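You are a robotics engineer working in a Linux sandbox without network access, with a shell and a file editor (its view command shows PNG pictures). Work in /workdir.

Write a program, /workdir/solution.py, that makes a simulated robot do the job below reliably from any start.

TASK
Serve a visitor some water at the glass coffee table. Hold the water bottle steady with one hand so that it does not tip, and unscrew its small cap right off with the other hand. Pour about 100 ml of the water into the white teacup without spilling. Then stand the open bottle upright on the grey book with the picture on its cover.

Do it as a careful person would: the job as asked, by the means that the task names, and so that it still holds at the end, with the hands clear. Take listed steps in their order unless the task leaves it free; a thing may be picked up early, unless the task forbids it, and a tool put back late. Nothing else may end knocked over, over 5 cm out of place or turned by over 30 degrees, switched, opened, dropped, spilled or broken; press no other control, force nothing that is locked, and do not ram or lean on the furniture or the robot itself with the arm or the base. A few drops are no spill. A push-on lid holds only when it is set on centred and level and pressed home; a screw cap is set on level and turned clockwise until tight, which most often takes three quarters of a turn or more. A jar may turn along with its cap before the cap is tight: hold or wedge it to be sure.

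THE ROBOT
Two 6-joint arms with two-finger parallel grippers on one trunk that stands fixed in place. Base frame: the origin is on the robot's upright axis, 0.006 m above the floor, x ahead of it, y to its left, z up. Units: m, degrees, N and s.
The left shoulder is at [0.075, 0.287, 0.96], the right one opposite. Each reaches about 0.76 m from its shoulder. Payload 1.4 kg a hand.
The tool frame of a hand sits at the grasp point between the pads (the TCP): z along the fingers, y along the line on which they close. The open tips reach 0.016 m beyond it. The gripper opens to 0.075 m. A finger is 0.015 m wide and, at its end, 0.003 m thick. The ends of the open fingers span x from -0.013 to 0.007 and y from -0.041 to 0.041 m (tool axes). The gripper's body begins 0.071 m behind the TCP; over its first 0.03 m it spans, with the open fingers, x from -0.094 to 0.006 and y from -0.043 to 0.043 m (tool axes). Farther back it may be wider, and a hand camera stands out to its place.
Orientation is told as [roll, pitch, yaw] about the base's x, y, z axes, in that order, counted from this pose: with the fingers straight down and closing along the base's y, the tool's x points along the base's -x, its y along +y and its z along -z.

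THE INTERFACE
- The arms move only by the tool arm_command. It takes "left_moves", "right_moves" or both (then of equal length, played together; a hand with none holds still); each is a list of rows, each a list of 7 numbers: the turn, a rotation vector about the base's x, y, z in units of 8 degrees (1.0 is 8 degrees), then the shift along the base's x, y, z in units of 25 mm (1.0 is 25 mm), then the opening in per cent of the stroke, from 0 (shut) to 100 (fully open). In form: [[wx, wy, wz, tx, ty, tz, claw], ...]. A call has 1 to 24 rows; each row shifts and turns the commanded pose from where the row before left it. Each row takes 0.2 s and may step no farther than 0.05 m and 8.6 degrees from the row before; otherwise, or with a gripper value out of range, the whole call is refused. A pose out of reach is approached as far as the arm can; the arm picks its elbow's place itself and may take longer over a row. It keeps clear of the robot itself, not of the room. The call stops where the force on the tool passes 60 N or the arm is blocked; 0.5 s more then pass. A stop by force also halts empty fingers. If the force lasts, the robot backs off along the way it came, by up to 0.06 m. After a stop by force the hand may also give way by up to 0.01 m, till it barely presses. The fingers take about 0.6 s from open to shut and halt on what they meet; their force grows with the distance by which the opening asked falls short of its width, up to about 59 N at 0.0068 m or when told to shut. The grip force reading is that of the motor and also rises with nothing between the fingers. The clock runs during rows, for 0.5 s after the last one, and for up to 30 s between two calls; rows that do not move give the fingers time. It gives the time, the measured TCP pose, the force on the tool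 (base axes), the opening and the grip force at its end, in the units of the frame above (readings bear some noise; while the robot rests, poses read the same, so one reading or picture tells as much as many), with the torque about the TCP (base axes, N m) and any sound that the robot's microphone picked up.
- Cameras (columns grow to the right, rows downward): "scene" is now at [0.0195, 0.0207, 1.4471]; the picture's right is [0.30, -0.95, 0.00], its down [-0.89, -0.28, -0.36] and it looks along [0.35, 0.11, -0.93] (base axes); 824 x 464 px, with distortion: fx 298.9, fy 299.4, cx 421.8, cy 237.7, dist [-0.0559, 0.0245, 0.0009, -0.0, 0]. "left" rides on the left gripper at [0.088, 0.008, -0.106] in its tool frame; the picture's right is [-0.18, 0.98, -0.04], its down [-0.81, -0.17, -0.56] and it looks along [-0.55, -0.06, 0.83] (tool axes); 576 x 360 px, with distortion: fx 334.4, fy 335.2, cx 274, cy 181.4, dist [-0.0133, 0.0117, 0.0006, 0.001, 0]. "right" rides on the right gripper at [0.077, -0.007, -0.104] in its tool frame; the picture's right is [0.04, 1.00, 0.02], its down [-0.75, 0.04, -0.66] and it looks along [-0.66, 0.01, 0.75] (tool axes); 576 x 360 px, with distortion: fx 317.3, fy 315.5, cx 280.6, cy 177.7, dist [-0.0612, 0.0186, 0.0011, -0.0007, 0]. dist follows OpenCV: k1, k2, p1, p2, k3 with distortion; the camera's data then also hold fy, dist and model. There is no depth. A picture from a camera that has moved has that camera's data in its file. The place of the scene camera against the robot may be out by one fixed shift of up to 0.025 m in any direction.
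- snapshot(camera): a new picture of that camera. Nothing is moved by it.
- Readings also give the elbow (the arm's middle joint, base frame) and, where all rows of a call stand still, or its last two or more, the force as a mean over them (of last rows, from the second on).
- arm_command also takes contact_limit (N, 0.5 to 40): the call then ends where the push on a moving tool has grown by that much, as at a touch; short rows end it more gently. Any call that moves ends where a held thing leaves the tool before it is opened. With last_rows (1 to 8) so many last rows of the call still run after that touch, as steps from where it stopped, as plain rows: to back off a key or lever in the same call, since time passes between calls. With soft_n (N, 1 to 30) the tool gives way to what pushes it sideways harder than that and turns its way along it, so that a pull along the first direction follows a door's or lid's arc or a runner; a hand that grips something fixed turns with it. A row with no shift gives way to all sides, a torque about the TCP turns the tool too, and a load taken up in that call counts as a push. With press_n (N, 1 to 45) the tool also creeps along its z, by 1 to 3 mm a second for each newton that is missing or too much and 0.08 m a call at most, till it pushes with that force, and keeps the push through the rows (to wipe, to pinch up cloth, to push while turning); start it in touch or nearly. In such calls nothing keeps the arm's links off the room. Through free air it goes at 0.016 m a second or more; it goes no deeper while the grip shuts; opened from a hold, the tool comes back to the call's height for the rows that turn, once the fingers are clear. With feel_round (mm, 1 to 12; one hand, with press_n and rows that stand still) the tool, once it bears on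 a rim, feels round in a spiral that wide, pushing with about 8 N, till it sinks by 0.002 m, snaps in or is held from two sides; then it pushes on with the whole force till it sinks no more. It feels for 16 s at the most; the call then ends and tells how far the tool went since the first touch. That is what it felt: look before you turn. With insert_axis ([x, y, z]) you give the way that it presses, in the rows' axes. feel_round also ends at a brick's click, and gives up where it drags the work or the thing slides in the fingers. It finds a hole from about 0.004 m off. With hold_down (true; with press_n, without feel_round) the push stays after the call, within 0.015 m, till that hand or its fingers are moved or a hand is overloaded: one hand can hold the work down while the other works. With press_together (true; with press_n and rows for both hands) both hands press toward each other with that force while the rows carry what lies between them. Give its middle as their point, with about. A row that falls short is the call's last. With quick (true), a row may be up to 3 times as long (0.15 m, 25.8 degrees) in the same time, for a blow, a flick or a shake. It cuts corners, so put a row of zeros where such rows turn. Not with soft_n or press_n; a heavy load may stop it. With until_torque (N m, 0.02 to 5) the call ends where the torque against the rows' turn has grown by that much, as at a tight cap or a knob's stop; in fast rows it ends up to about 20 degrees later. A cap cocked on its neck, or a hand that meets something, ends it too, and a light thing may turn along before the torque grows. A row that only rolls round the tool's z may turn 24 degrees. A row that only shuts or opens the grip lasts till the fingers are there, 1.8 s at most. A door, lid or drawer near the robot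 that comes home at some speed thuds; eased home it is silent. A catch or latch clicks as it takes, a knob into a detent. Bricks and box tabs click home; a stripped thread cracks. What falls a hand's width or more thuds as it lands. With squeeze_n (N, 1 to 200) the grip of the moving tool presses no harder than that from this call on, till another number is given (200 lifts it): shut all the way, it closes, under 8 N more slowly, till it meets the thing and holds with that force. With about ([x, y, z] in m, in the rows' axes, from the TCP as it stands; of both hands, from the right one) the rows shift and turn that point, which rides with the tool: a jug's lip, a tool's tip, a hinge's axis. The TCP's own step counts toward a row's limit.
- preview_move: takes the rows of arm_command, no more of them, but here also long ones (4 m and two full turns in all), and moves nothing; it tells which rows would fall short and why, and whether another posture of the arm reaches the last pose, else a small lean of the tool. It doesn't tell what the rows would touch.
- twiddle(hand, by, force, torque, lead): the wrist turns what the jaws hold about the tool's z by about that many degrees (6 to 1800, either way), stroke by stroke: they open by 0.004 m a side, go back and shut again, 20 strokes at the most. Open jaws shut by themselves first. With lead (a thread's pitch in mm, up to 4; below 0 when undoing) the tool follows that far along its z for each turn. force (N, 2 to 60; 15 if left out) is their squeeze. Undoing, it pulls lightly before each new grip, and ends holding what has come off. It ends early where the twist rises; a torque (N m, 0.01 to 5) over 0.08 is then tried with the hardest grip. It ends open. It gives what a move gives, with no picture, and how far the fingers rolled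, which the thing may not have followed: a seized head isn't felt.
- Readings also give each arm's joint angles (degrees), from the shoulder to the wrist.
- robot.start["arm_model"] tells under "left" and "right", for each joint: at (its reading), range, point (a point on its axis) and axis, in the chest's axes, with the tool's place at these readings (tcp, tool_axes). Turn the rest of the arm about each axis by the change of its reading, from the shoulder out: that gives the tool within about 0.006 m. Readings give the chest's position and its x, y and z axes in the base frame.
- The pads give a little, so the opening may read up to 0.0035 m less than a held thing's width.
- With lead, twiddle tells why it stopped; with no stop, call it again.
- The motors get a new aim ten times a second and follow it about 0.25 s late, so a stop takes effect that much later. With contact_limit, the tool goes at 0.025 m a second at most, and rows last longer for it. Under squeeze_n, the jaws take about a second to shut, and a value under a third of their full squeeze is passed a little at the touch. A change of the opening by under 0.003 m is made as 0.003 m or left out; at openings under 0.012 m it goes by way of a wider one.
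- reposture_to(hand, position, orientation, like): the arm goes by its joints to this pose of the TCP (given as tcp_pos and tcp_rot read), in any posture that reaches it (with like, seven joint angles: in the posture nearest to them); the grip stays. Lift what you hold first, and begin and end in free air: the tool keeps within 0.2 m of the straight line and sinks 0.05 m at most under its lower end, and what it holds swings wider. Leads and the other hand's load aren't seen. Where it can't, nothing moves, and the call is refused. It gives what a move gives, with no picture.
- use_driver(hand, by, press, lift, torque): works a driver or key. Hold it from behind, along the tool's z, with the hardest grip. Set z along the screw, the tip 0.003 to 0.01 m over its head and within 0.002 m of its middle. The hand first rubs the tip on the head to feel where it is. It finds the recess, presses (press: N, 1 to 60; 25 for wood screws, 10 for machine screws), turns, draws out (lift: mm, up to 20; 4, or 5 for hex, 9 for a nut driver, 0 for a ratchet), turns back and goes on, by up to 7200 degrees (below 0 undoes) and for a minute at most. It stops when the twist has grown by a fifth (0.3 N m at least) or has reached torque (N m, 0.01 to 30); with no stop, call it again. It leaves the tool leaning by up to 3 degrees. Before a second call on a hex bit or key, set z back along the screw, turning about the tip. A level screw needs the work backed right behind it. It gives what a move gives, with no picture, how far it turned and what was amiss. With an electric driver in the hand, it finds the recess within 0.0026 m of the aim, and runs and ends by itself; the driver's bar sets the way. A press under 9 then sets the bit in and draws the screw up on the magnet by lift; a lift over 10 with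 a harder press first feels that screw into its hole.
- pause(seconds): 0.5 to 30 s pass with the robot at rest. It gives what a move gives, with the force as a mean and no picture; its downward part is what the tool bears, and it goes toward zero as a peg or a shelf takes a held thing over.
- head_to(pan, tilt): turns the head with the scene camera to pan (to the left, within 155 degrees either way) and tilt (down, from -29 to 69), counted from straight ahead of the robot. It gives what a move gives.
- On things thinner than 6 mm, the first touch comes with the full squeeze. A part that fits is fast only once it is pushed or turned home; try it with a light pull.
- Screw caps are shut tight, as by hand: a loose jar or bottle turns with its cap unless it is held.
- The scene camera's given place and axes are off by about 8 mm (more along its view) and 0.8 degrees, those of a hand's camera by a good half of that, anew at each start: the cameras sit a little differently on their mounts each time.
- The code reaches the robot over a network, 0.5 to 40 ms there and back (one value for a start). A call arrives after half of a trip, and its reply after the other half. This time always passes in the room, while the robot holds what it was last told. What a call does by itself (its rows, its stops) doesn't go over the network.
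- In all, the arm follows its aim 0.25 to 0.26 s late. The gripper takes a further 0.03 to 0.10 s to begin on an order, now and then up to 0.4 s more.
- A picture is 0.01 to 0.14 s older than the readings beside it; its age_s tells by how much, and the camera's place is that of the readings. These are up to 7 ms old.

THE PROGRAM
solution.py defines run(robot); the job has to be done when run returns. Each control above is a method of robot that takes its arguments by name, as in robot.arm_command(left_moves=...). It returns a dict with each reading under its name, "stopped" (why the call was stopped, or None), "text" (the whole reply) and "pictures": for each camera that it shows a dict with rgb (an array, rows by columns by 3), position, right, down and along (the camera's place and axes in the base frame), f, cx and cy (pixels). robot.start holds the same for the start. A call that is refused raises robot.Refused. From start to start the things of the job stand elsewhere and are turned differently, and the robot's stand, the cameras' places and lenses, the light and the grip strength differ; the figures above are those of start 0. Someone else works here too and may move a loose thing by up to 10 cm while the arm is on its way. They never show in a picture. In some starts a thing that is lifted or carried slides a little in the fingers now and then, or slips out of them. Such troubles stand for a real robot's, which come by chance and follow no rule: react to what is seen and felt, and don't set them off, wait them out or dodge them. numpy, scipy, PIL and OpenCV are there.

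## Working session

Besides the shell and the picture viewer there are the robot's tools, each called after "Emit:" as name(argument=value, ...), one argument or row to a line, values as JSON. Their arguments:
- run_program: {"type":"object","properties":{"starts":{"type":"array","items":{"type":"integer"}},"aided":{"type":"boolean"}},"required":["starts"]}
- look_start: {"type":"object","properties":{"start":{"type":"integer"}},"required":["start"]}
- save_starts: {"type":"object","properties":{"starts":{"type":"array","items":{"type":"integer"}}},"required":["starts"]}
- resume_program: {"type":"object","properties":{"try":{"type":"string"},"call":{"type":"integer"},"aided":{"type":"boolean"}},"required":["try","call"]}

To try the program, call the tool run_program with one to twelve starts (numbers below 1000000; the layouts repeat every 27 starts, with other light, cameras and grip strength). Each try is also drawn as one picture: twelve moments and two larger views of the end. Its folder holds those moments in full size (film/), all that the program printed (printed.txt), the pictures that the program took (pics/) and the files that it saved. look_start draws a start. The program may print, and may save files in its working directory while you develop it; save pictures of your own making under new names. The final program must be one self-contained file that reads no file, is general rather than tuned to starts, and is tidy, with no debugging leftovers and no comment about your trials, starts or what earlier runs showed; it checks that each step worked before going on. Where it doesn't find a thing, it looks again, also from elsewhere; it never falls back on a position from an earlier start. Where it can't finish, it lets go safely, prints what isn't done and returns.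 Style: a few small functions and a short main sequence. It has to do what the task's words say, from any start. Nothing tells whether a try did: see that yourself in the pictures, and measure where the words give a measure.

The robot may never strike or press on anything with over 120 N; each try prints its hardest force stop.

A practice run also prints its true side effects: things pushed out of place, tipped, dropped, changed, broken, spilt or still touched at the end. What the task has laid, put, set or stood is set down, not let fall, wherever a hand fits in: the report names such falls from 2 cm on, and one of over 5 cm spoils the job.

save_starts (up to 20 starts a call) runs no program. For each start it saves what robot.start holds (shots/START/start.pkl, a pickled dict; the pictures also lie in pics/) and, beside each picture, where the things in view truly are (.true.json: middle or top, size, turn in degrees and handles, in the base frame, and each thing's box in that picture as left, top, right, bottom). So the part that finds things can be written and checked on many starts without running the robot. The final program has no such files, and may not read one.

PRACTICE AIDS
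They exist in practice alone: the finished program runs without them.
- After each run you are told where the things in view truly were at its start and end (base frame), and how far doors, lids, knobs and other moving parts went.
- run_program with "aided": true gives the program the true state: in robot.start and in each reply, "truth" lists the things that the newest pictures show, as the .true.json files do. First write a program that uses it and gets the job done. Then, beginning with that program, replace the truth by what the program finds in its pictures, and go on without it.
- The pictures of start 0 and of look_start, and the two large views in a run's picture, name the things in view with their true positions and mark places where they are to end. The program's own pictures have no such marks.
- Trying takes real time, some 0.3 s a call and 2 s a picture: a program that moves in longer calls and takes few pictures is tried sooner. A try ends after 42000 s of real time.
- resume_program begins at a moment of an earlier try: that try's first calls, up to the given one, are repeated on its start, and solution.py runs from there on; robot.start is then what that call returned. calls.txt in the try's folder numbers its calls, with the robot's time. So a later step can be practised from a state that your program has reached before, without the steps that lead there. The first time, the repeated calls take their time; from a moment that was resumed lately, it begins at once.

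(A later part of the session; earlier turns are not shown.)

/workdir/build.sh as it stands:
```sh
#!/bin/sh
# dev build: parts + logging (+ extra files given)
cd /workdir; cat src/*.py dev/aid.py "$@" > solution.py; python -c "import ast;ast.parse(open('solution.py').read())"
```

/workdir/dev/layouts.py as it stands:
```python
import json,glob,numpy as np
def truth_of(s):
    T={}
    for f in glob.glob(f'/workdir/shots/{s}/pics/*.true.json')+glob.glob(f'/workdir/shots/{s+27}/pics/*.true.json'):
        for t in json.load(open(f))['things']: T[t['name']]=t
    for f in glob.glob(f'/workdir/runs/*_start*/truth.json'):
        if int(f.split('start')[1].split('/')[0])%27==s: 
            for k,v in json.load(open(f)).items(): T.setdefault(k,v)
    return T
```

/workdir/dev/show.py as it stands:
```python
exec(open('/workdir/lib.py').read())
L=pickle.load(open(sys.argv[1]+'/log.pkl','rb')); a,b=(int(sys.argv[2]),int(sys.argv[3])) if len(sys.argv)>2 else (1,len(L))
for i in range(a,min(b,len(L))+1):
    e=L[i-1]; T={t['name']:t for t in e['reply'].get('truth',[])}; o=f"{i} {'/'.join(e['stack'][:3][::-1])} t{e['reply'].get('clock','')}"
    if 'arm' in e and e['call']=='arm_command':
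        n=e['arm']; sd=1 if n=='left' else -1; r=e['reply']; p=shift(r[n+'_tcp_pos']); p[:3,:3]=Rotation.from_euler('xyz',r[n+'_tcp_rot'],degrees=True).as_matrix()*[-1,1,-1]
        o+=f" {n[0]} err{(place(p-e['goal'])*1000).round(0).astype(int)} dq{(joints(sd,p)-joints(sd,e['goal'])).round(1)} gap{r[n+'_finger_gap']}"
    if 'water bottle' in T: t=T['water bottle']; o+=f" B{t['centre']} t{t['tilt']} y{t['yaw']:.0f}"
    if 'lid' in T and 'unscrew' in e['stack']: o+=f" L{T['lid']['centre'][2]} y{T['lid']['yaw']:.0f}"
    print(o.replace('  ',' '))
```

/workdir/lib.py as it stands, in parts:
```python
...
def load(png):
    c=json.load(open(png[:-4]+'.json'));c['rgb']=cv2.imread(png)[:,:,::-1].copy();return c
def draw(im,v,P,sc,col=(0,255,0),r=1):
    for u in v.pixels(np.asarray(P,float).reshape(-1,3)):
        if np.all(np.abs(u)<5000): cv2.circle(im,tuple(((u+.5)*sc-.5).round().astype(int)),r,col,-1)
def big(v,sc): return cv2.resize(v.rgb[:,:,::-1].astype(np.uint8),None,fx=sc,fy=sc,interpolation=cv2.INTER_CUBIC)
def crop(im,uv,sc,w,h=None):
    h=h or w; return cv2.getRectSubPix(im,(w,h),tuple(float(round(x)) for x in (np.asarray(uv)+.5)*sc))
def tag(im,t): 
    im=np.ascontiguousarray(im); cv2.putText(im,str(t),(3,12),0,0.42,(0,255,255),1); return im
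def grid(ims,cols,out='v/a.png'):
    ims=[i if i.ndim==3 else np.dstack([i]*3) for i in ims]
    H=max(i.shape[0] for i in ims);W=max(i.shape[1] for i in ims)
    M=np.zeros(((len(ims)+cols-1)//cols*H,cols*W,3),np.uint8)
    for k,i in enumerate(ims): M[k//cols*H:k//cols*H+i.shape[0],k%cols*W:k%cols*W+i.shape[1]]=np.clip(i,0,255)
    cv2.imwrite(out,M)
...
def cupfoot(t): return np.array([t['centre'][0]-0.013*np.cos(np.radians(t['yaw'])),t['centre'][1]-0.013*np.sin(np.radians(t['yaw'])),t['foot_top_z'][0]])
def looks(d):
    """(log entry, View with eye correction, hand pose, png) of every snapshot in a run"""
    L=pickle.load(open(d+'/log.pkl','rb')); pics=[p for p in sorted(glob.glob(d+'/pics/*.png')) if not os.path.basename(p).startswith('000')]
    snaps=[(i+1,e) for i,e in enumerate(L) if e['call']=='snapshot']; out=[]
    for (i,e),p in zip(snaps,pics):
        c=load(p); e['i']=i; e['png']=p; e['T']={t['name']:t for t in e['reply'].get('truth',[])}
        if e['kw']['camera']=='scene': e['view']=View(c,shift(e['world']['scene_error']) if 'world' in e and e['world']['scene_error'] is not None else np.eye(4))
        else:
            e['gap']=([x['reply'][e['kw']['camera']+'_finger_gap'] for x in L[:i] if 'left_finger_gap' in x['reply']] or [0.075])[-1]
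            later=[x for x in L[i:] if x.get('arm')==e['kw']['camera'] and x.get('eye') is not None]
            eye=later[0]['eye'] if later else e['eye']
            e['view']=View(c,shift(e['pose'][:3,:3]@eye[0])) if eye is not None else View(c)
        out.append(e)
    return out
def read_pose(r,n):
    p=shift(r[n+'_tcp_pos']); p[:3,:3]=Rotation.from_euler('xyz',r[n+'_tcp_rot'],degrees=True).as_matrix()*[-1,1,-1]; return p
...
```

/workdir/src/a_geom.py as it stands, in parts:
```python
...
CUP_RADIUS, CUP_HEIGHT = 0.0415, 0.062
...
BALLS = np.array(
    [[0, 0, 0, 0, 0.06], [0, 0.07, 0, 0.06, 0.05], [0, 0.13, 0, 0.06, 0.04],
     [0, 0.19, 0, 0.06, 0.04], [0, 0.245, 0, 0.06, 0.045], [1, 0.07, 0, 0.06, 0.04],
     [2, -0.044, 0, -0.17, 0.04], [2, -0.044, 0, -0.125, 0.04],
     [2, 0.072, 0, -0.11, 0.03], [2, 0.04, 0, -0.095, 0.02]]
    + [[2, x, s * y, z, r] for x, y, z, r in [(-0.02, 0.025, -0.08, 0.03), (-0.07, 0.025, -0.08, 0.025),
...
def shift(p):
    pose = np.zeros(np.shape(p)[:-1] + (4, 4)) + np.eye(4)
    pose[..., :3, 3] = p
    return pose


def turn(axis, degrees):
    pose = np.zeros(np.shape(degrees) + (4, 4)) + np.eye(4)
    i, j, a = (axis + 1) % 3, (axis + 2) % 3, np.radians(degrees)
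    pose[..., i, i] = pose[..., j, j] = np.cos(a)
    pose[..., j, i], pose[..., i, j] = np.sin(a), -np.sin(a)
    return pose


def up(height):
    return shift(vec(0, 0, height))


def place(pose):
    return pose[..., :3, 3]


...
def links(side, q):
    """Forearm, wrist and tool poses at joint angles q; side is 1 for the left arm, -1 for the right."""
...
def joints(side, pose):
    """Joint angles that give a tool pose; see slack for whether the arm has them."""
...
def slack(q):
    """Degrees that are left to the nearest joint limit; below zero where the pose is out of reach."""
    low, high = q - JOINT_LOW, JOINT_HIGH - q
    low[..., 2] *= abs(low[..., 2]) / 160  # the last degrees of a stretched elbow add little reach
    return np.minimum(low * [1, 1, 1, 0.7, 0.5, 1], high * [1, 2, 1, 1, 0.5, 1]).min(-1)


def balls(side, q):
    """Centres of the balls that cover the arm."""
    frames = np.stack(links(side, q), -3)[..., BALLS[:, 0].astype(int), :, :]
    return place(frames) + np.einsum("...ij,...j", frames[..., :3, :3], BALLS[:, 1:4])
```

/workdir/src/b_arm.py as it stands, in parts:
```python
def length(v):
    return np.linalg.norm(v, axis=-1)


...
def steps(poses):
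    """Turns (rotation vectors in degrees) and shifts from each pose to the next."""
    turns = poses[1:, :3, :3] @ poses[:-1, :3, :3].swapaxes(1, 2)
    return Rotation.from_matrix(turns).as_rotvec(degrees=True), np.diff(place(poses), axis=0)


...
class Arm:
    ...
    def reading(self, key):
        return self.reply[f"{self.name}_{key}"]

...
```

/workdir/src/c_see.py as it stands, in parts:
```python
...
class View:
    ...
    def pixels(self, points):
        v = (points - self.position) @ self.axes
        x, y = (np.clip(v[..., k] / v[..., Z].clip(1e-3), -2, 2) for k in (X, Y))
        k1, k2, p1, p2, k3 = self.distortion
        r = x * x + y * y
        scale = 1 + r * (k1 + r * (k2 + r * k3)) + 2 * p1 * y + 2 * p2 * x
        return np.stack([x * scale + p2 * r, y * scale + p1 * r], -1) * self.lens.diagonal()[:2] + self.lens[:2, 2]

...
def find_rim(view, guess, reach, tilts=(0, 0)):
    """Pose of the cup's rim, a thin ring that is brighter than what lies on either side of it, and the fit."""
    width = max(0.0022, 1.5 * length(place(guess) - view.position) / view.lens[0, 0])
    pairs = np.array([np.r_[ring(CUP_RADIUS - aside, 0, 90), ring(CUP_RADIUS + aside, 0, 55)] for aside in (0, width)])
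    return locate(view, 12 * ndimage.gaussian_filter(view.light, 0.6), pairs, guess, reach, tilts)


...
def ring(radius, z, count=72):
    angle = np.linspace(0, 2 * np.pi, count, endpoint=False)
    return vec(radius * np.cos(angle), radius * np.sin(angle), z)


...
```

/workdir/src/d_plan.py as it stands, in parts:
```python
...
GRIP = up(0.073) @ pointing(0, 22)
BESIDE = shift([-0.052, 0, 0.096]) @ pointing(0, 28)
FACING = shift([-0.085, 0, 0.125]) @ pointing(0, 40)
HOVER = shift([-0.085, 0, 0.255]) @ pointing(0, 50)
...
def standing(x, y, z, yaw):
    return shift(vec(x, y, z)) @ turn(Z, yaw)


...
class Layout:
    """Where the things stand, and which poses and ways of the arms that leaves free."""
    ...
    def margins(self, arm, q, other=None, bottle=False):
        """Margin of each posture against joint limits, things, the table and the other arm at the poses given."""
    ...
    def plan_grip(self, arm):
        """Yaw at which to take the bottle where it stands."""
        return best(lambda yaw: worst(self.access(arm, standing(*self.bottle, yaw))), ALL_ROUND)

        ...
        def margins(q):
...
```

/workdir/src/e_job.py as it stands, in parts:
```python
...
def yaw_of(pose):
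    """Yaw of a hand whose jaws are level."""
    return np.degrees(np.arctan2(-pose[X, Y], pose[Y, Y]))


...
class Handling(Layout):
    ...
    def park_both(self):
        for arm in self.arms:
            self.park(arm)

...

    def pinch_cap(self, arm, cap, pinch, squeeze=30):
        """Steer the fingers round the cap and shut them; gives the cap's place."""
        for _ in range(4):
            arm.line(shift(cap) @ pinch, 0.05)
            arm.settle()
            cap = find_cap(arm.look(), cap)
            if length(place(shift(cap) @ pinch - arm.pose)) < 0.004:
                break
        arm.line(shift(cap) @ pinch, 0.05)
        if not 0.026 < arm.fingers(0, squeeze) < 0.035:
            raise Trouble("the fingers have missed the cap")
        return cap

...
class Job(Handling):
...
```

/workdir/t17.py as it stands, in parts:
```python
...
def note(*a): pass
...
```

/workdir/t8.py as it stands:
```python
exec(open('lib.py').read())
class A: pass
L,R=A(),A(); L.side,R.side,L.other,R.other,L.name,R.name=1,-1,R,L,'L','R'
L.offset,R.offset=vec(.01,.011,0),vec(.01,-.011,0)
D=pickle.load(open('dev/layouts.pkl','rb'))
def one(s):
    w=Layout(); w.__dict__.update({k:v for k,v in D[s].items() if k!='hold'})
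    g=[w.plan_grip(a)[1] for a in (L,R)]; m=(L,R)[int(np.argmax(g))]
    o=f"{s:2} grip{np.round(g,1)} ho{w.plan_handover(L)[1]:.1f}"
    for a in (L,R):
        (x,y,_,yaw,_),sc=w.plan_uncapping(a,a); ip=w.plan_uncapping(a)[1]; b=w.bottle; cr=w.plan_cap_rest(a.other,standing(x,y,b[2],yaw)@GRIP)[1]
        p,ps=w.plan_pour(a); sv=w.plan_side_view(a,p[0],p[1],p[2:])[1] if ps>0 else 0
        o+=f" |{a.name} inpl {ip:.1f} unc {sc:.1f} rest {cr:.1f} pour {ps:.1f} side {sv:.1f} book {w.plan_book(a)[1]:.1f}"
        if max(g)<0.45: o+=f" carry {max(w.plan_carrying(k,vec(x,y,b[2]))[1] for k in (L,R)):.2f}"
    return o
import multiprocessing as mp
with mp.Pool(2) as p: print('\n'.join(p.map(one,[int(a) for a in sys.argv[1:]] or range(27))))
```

View /workdir/v/a.png

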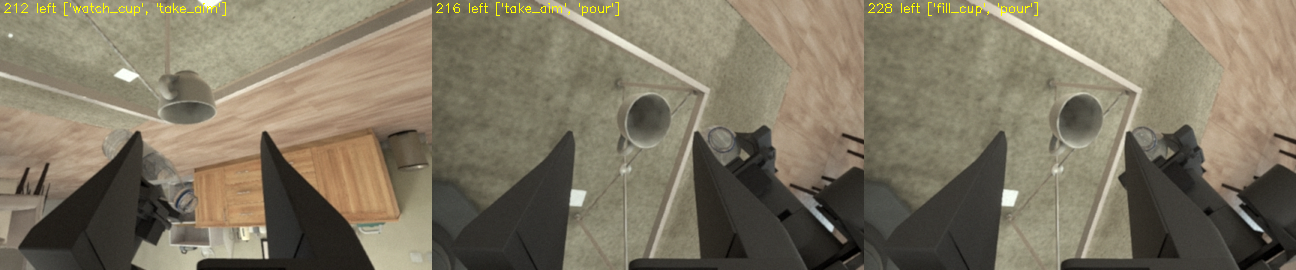

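```bash
cd /workdir && cat > dev/short.py <<'E'
exec(open('/workdir/lib.py').read())
import re
N='elb f1 f2 f3 J4 J5m J6a J6b cam stalk bl bl bu bu fm fm tip tip'.split()
for d in sys.argv[1:]:
    L=pickle.load(open(d+'/log.pkl','rb'))
    for i,e in enumerate(L):
        r=e['reply']
        if e['call']!='arm_command': continue
        n=e['arm']; sd=1 if n=='left' else -1; p=read_pose(r,n)
        if 'out of reach' in r['text']:
            k=int(re.search(r'row (\d+)',r['text']).group(1)); rows=np.array(e['kw'][n+'_moves']); want=place(e['aim'])-rows[k:,3:6].sum(0)*.025
            q=joints(sd,p); qo=joints(-sd,read_pose(r,'left' if sd<0 else 'right')); D=length(balls(sd,q)[:,None]-balls(-sd,qo))-BALLS[:,4,None]-BALLS[:,4]
            print(i+1,n,re.search(r'\(row.*?short by [\d.]+',r['text']).group(0)[20:],'want-read',((want-place(p))*1e3).round(),'q',q.round(),qo.round(),[(N[k//18],N[k%18],round(D.flat[k]*1e3)) for k in np.argsort(D.ravel())[:3]])
        elif 'park' in e['stack'] and length(place(p-e['goal']))<0.08: print('   ',i+1,n,'park err',(place(p-e['goal'])*1e3).round())
E
python dev/short.py runs/026_start17 runs/026_start6 | awk '!/park/||n++<16' | head -40
```

```text
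    4 left park err [ 1. -1. -1.]
    5 right park err [ 56.  19. -32.]
    6 right park err [ 1.  0. -3.]
80 left d meet the other arm; short by 0.005 want-read [-5. -7. -5.] q [ 48.  80.  54.  36.  79. -46.] [ 19. 104.  86. -57.  36. -36.] [('bu', 'f2', 13), ('J5m', 'f1', 15), ('tip', 'bu', 22)]
82 left d meet the other arm; short by 0.007 want-read [-1. -0.  8.] q [ 48.  79.  54.  36.  79. -46.] [ 19. 104.  86. -57.  36. -36.] [('bu', 'f2', 13), ('J5m', 'f1', 14), ('tip', 'bu', 23)]
87 right d meet the other arm; short by 0.009 want-read [18. 24. 34.] q [ 14.  67. 120. -24.  55. -58.] [ 48.  79.  53.  38.  77. -47.] [('bu', 'bu', 5), ('bu', 'bu', 7), ('J6b', 'bu', 14)]
    89 left park err [ 6.  5. -8.]
    91 right park err [19. 21. 21.]
    199 left park err [  8.   4. -12.]
    232 left park err [  5.   2. -14.]
262 right ts end (1 is at the shoulder); short by 0.009 want-read [ -9. -14. -15.] q [-17. 118.  49. -54.  23. -26.] [-78.   7. 100.  10.  93.   1.] [('elb', 'elb', 733), ('f1', 'elb', 808), ('elb', 'f1', 826)]
    263 left park err [-0. -2.  3.]
    3 left park err [ 1. -2. -4.]
    5 right park err [ 1.  1. -2.]
    36 left park err [-0.  0. -1.]
47 left d meet the robot's body; short by 0.004 want-read [ 1. -2. -9.] q [ 51. 115.  55. -58.  90.   0.] [-80.   5. 100.  10.  90.   0.] [('elb', 'elb', 481), ('f1', 'elb', 506), ('f2', 'elb', 557)]
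    48 right park err [-1. -0.  2.]
    55 left park err [-3.  3. -7.]
    90 right park err [-1. -1.  9.]
104 left d meet the robot's body; short by 0.004 want-read [ 4. -2. -2.] q [ 50. 116.  54. -57.  90.  -0.] [-80.   5.  99.  10.  90.  -0.] [('elb', 'elb', 484), ('f1', 'elb', 509), ('f2', 'elb', 560)]
    105 right park err [-0.  0.  4.]
    112 left park err [-2.  4. -9.]
158 left d meet the robot's body; short by 0.004 want-read [-0. -3. -1.] q [ 50. 116.  53. -55.  90.  -0.] [-80.   4. 100.   9.  90.   0.] [('elb', 'elb', 481), ('f1', 'elb', 505), ('f2', 'elb', 555)]
216 left d meet the robot's body; short by 0.004 want-read [ 7. -2. -3.] q [ 51. 115.  55. -56.  91.   1.] [-80.   5. 100.  10.  90.  -0.] [('elb', 'elb', 480), ('f1', 'elb', 505), ('f2', 'elb', 555)]
276 left d meet the robot's body; short by 0.007 want-read [ 3. -5. -4.] q [ 51. 114.  56. -57.  91.   0.] [-80.   4. 100.  10.  90.   0.] [('elb', 'elb', 473), ('f1', 'elb', 498), ('f2', 'elb', 549)]
335 left d meet the robot's body; short by 0.009 want-read [ 3. -7. -3.] q [ 52. 114.  58. -57.  93.   0.] [-80.   5.  99.  10.  90.   0.] [('elb', 'elb', 471), ('f1', 'elb', 496), ('f2', 'elb', 547)]
395 left d meet the robot's body; short by 0.004 want-read [ 5. -3. -3.] q [ 50. 116.  54. -58.  90.  -0.] [-80.   4. 100.  10.  90.   0.] [('elb', 'elb', 483), ('f1', 'elb', 509), ('f2', 'elb', 560)]
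452 left d meet the robot's body; short by 0.003 want-read [ 1. -2. -1.] q [ 51. 116.  55. -57.  90.  -1.] [-80.   4. 100.   9.  89.  -1.] [('elb', 'elb', 480), ('f1', 'elb', 505), ('f2', 'elb', 556)]
```

```bash
cd /workdir && cat > dev/x_pre.py <<'E'

def _run(robot):
    import re
    job = Job(robot); job.park_both(); left, right = job.arms
    def prev(arm, Q):
        P = links(arm.side, Q)[2]; t, s = steps(np.array([arm.aim, *P]))
        r = robot.preview_move(**{arm.name + "_moves": [[*map(float, np.r_[a / 8, b / .025]), 100] for a, b in zip(t, s)]})
        return r
    for arm in (left, right):
        for q1 in ([-110, -90, -60, 0, 20, 30, 40, 45, 50, 55, 60, 65, 70, 80] if arm is left else [-110, 40, 60]):
            Q = np.array([[(q1 * k - 80 * (4 - k)) / 4, 5 + 20 * k, 100 - 10 * k, 10 - 10 * k, 90, 0] for k in (1, 2, 3, 4)] + [[q1, q2, 60, -50, 90, 0] for q2 in np.linspace(89, 117.5, 20)], float)
            try: r = prev(arm, Q)
            except robot.Refused as e: note(q1, e); continue
            m = re.search(r"row (\d+)", r["text"])
            note(arm.name, q1, Q[int(m.group(1)) - 1, 1] if m else None, r["text"][:230].replace("\n", " | ") if q1 in (0, 60) else "")
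    note(list(r))
    r = robot.reposture_to(hand="left", position=left.reading("tcp_pos"), orientation=left.reading("tcp_rot"), like=left.reading("joint angles"))
    note(left.reading("tcp_pos"), left.reply["clock"], r["text"][:300])
E
./build.sh dev/x_pre.py
```

```text
(no output)
```

Emit:
run_program(
  starts=[6],
  aided=true,
)

```text
start 6: the program crashed; ended at 13 s after 22 calls; force stops 0; side effects: none; picture: runs/027_start6/film.png
truly, at the start (base frame, m): water bottle middle [0.592, 0.211, 0.51], turned 51.0 degrees; teacup middle [0.356, 0.413, 0.434], turned 108.0 degrees; grey design book middle [0.591, -0.026, 0.459], turned 105.0 degrees; lid middle [0.592, 0.211, 0.613], turned 51.0 degrees
truly, at the end (base frame, m): water bottle middle [0.592, 0.211, 0.51], turned 51.0 degrees; teacup middle [0.356, 0.413, 0.434], turned 108.0 degrees; grey design book middle [0.591, -0.026, 0.459], turned 105.0 degrees
Traceback (most recent call last):
  File "solution.py", line 1259, in run
    try: _run(_Proxy(robot))
         ~~~~^^^^^^^^^^^^^^^
  File "solution.py", line 1276, in _run
    note(list(r))
    ~~~~^^^^^^^^^
  File "solution.py", line 1238, in note
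    print(len(_LOG), *[round(float(x), 4) if isinstance(x, (float, np.floating)) else np.round(x, 4) if isinstance(x, (list, tuple)) else x for x in a], file=_NOTES, flush=True)
                                                                                      ~~~~~~~~^^^^^^
numpy._core._exceptions._UFuncNoLoopError: ufunc 'multiply' did not contain a loop with signature matching types (dtype('<U27'), dtype('float64')) -> None
```

```bash
cd /workdir && ./build.sh; grep -v '!!' runs/027_start6/notes.txt
```

```text
6 left -110 None 
7 left -90 None 
8 left -60 None 
9 left 0 None every row is in reach
10 left 20 None 
11 left 30 None 
12 left 40 None 
13 left 45 None 
14 left 50 117.5 
15 left 55 110.0 
16 left 60 104.0 left hand would fall short: row 15, 16, 17, 18, 19, 20, 21, 22, 23, 24 (row 15: the arm would meet the robot's body; short by 0.016 m and 1.0 degrees; no clear posture reaches the last pose from here)
17 left 65 101.0 
18 left 70 93.5 
19 left 80 85.0 
20 right -110 None 
21 right 40 None 
22 right 60 104.0 right hand would fall short: row 15, 16, 17, 18, 19, 20, 21, 22, 23, 24 (row 15: the arm would meet the robot's body; short by 0.018 m and 1.0 degrees; no clear posture reaches the last pose from here)
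```

```bash
cd /workdir && cat > dev/twist.py <<'E'
exec(open('/workdir/lib.py').read())
# true motion of the cap (mm, in the holder's frame: along, aside) per action of the unscrewing
for d in sys.argv[1:]:
    L=pickle.load(open(d+'/log.pkl','rb')); o=[]; last=None; tilt=0
    for i,e in enumerate(L):
        r=e['reply']; T={t['name']:t for t in r.get('truth',[])}
        if e['call']!='arm_command' or 'unscrew' not in e['stack'] or 'lid' not in T: continue
        c=np.array(T['lid']['centre'])@turn(Z,yaw_of(e['other']))[:3,:3]; st=e['stack']
        k='P' if st[1:3]==['fingers','pinch_cap'] else 'o' if st[1]=='fingers' else 'S' if st[1:3]==['follow','unscrew'] and r[e['arm']+'_finger_gap']<.04 else None
        if last is not None and k: o.append(k+str(((c-last)[:2]*1e3).round().astype(int).tolist()).replace(' ',''))
        last=c
        if 'water bottle' in T: tilt=max(tilt,T['water bottle']['tilt'])
    print(d[5:],'tilt',tilt,*o[:9])
E
python dev/twist.py runs/02[456]_*
```

```text
024_start1 tilt 7 o[4,-2] S[6,7] o[-1,-2] o[-2,0] S[0,-1]
024_start12 tilt 2 o[0,0] S[-1,-1] o[3,1] o[0,0] S[1,-1] o[2,1] o[1,0] S[-1,1]
024_start16 tilt 2 o[-1,1] S[5,1] o[0,-1] o[-1,0] S[4,4] o[1,-2] o[-1,1] S[1,-1]
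024_start3 tilt 3 o[0,0] S[4,7] o[1,-3] o[-1,0] S[-1,6] o[0,-4] o[0,0] S[2,2]
024_start4 tilt 3 o[0,1] S[-7,-2] o[1,1] o[1,1] S[-1,-4] o[1,1] o[1,1] S[-2,-2]
024_start9 tilt 3 o[0,1] S[-8,-1] o[1,0] o[0,1] S[-6,-1] o[0,0] o[4,5] S[-7,-8]
025_start0 tilt 1 P[0,0] S[2,2] o[2,-3] P[-2,0] S[2,1] o[5,-2] P[-1,1] S[1,0]
025_start17 tilt 5 P[1,1] S[-8,2] o[2,0] P[2,0] S[-4,-1] o[0,0] P[0,0] S[0,-1]
025_start2 tilt 0
025_start21 tilt 1 P[0,0] S[2,4] o[1,-1] P[1,-1] S[-1,1] o[1,-1] P[-1,0] S[2,1]
025_start5 tilt 6 P[1,0] S[5,5] o[1,-2] P[-2,0] S[7,6] o[1,-4] P[-2,0] S[4,2]
025_start9 tilt 4 P[0,0] S[-5,2] o[2,0] P[1,-1] S[-4,-2] o[0,0] P[0,0] S[2,-2]
026_start0 tilt 1 P[-1,0] S[3,2] o[1,-1] P[-2,0] S[2,0] o[4,-1] P[1,-1] S[0,2]
026_start17 tilt 6 P[0,0] S[-9,2] o[-5,-2] P[0,0] S[-9,-2] o[2,0] P[0,0] S[-1,-4] o[1,1]
026_start2 tilt 1 P[0,0] S[1,0] o[1,0] P[2,0] S[-1,0] o[1,0] P[-2,0] S[2,1]
026_start23 tilt 1 P[1,0] S[1,-3] o[2,-2] P[0,0] S[2,-1] o[1,0] P[0,0] S[0,1]
026_start24 tilt 3 P[0,0] S[-1,-6] o[2,0] P[1,1] S[-2,-4] o[1,1] P[1,0] S[2,1]
026_start6 tilt 0
```

```bash
cd /workdir && sed -n '/^219 /,/^246 /p' runs/026_start24/notes.txt | cut -c1-120; python dev/show.py runs/026_start24 219 240 | grep err | awk 'NR<5||NR>10' | cut -c1-140; python - <<'E'
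exec(open('/workdir/lib.py').read())
exec(open('/workdir/t8.py').read().split('def one')[0].split('\n',1)[1])
Lg=pickle.load(open('runs/026_start24/log.pkl','rb'))
for i in (218,238,243):
    w=Layout(); w.__dict__.update(Lg[i]['world']); print(w.bottle,w.cup,place(w.book),[w.plan_grip(a) for a in (L,R)])
for a,yaw in((L,-20),(R,39.7),(R,30)):
    q=joints(a.side,standing(*w.bottle,yaw)@np.array([HOVER,FACING,BESIDE,GRIP,up(.04)@GRIP])); print(q.round(),slack(q).round(),w.margins(a,q).round(1))
E
```

```text
219 hold 0.83 [0.5] [0.3]
219 plan pass the bottle from hand to hand 0.8054 [  0.5115  -0.0034 -20.529   39.7249]
221 hold 0.83 [0.5] [0.2]
234 hold 0.83 [1.] [0.5]
234 set down [ 0.52   -0.0099  0.4226] [ 0.0085 -0.0064  0.0002] 2.3307
238 label fit 0.55 [ 3.3 -1.7 -3.3] [-4.2  0.6]
239 plan take the bottle -0.9114 [30.5666]
239 TROUBLE standing the bottle on the book there is no way to take the bottle
243 open bottle 0.5468 [-0.008  0.01   0.   ]
243 book 0.8597 [ 0.654  -0.3917  0.4873]
243 rim fit 0.86 [0.5948 0.1198 0.5043]
243 plan take the bottle -0.8553 [31.8723]
243 TROUBLE standing the bottle on the book there is no way to take the bottle
245 open bottle 0.547 [0. 0. 0.]
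245 book 0.8572 [ 0.654  -0.3917  0.4873]
245 rim fit 0.85 [0.5948 0.1197 0.5042]
245 plan take the bottle -0.8553 [31.8723]
245 TROUBLE standing the bottle on the book there is no way to take the bottle
247 open bottle 0.5555 [-0.002  0.     0.   ]
247 book 0.8584 [ 0.654  -0.3917  0.4873]
247 rim fit 0.86 [0.5948 0.1197 0.5043]
247 plan take the bottle -0.8002 [31.978]
247 TROUBLE standing the bottle on the book there is no way to take the bottle
249 open bottle 0.5394 [0.002 0.    0.   ]
249 book 0.8565 [ 0.654  -0.3917  0.4873]
249 rim fit 0.86 [0.5947 0.1197 0.5043]
249 plan take the bottle -0.8553 [31.8723]
249 TROUBLE standing the bottle on the book there is no way to take the bottle
251 open bottle 0.5459 [0. 0. 0.]
251 book 0.8581 [ 0.654  -0.3917  0.4873]
251 rim fit 0.86 [0.5947 0.1198 0.5043]
251 plan take the bottle -0.8553 [31.8723]
251 TROUBLE standing the bottle on the book there is no way to take the bottle
253 open bottle 0.5601 [-0.002  0.     0.   ]
253 book 0.857 [ 0.654  -0.3917  0.4873]
253 rim fit 0.85 [0.5948 0.1197 0.5042]
253 plan take the bottle -0.8002 [31.978]
253 TROUBLE standing the bottle on the book there is no way to take the bottle
255 open bottle 0.5285 [0.002 0.    0.   ]
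255 book 0.8566 [ 0.654  -0.3917  0.4873]
255 rim fit 0.85 [0.5948 0.1197 0.5042]
255 plan take the bottle -0.8553 [31.8723]
255 TROUBLE standing the bottle on the book there is no way to take the bottle
220 travel/follow/send t311.8 l err[ 2 -2 4] dq[-0.1 -0.2 0. -0.6 -0.3 -0.1] gap0.0605 B[0.52, 0.002, 0.569] t1 y-104
222 line/follow/send t314.0 l err[ 4 -3 7] dq[-0.1 -0.4 -0.1 -0.7 -0.3 -0.1] gap0.0605 B[0.522, 0.0, 0.546] t2 y-104
223 set_down/settle/send t314.7 l err[1 1 0] dq[-0.2 0.3 -0.2 -0.3 -0.3 -0.1] gap0.0605 B[0.518, 0.003, 0.54] t1 y-104
224 line/follow/send t315.8 l err[0 0 2] dq[-0.1 -0.3 0.5 -0.5 -0.4 -0.1] gap0.0605 B[0.518, 0.003, 0.537] t1 y-104
231 line/follow/send t323.6 l err[ 3 -2 8] dq[ 0. -0.5 0.5 -1.5 0.1 0. ] gap0.0605 B[0.522, 0.001, 0.516] t2 y-104
232 line/follow/send t324.7 l err[ 7 -5 12] dq[ 0. -0.6 0.1 -1.9 0.3 0.1] gap0.0605 B[0.525, -0.001, 0.516] t2 y-104
233 set_down/lower/send t326.0 l err[ 0 0 -1] dq[-0.  0.1 -0.1 0. -0.1 0. ] gap0.0605 B[0.525, -0.001, 0.516] t2 y-104
235 let_go/fingers/send t328.2 l err[-2 2 -2] dq[-0.  0.1 0.5 -0.3 -0.1 0. ] gap0.0749 B[0.528, -0.001, 0.515] t0 y-104
236 line/follow/send t330.3 l err[-2 2 -2] dq[ 0.  0.3 0.2 -0.2 0.3 -0.1] gap0.0749 B[0.528, -0.001, 0.515] t0 y-104
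237 line/follow/send t332.6 l err[-3 1 -1] dq[ 0.1 0.2 0.5 -0.8 0.2 0.1] gap0.0749 B[0.528, -0.001, 0.515] t0 y-104
239 line/follow/send t335.3 l err[-2 2 -3] dq[ 0.1 0.2 0.4 -0.3 0.4 0.1] gap0.0749 B[0.528, -0.001, 0.515] t0 y-104
240 travel/follow/send t340.9 l err[ 307 -133 -128] dq[ 38.8 16.4  3.1 -11.1  4.  4.8] gap0.0749 B[0.528, -0.001, 0.515] t0 y-104
[ 0.4745 -0.0399  0.4223] [0.6124 0.1188 0.4202] [ 0.654  -0.3917  0.4919] [(array([-69.8305]), np.float64(0.9298609130409057)), (array([69.0834]), np.float64(0.9298609130409041))]
[ 0.5225 -0.0126  0.4193] [0.6124 0.1188 0.4202] [ 0.654  -0.3917  0.4919] [(array([-34.0561]), np.float64(0.8122687813581038)), (array([26.3906]), np.float64(0.8460803400329336))]
[ 0.5339 -0.0054  0.3941] [0.6071 0.1226 0.4223] [ 0.654  -0.3917  0.4919] [(array([-32.8026]), np.float64(-1.0615251235427663)), (array([31.8723]), np.float64(-0.8552514522668239))]
[[ 38.  61. 106. -26. 101.  14.]
 [ 39.  91.  92. -51. 104.  12.]
 [ 39. 105.  76. -62. 106.   9.]
 [ 37. 121.  45. -53. 106.   6.]
 [ 37. 109.  63. -59. 106.   6.]] [36. 26. 18. -7. 15.] [ 3.3  2.1  1.1 -1.   1. ]
[[ 29.  60. 109. -29.  83.  -8.]
 [ 28.  91.  95. -55.  81.  -8.]
 [ 28. 105.  79. -66.  80.  -5.]
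 [ 29. 120.  49. -57.  80.  -4.]
 [ 29. 108.  66. -62.  80.  -4.]] [33. 23. 16. -4. 17.] [ 3.   2.   1.1 -0.7  1.2]
[[ 33.  60. 109. -30.  92.   2.]
 [ 33.  91.  96. -56.  92.   2.]
 [ 33. 105.  80. -67.  92.   1.]
 [ 32. 120.  50. -58.  92.   1.]
 [ 32. 108.  67. -63.  92.   1.]] [33. 22. 15. -4. 17.] [ 3.   1.9  1.1 -0.7  1.2]
```

```bash
cd /workdir && cat t10.py | head -30; cat > t18.py <<'E'
exec(open('lib.py').read())
def note(*a): pass
ims=[]
for d,idx in [('026_start23',(116,120,124,214,218,220)),('026_start24',(123,)),('026_start17',(212,))]:
    for e in looks('runs/'+d):
        if e['i'] in idx:
            v=e['view']; c=cupfoot(truth_of(int(d[9:]))['teacup'])+[0,0,CUP_HEIGHT]
            p,f=max((find_rim(v,shift(c+o),0.025,(9,9)) for o in [(0,0,0),(-.02,0,0),(0,.02,0),(0,-.02,0),(0,0,-.02),(0,0,.02)]),key=lambda a:a[1]); im=big(v,2); draw(im,v,place(p@shift(ring(CUP_RADIUS,0,16))),2)
            ims.append(tag(crop(im,v.pixels(place(p)),2,270,230),f"{e['i']} {f:.2f}"))
grid(ims,4)
E
python t18.py
```

```text
exec(open('lib.py').read())
def note(*a): pass
D=pickle.load(open('dev/layouts.pkl','rb'))
def fine(v,pose,sc):
    g=shift(v.position+(place(pose)-v.position)/sc); out=[]
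    w=max(0.003,1.5*length(place(g)-v.position)/v.lens[0,0])
    for gain,pairs in [(12,np.array([np.r_[ring(.0415,0,90),ring(.0415,0,45)],np.r_[ring(.0415-w,0,90),ring(.0415+w,0,45)]]))]:
        p,f=locate(v,gain*ndimage.gaussian_filter(v.light,0.6),pairs,g,(0.012,0.012,0.025))
        a,b=v.sample(v.light,place(p@shift(pairs))); d=np.nan_to_num(a-b); s=d/np.hypot(d,0.04)
        out+=[f,s[:90].mean(),s[90:].mean()]
    return out
def one(a):
    p,v,T,st=a; s=int(p.split('start')[1].split('/')[0]); w=D[s%27]; c=w['cup']+[0,0,CUP_HEIGHT]; uv=v.pixels(c); R=[]
    pose,sc,fit=find_ring(v,place(w['table']@up(CUP_HEIGHT)),0.55,lambda P:(over(w['table'],TABLE_HALF,P)>-0.02)&(length(P-c)>0.06))
    R.append((p[5:],0,fit,*fine(v,pose,sc)))
    if 'survey' in st and 15<uv[0]<v.rgb.shape[1]-15 and 15<uv[1]<v.rgb.shape[0]-15:
        pose,sc,fit=find_ring(v,c,0.05); R.append((p[5:],1,fit,*fine(v,pose,sc)))
    return R
import multiprocessing as mp
A=[];seen={}
for a in dataset():
    k=(a[0].split('/')[1],a[0][-7:],a[3][1] if len(a[3])>1 else ''); seen[k]=seen.get(k,0)+1
    if seen[k]<=(1 if 'scene' in a[0] else 3): A.append(a)
def f(i): return one(A[i])
with mp.Pool(2) as P: R=sum(P.map(f,range(len(A))),[])
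pickle.dump(R,open('/tmp/cup.pkl','wb'))
F=sorted([r for r in R if not r[1]],key=lambda r:-r[3]);Tt=sorted([r for r in R if r[1]],key=lambda r:r[3])
print(len(F),len(Tt))
for r in F[:8]+Tt[:22]: print(r[0].replace('/pics',''),r[1],np.round(r[2:],2))
```

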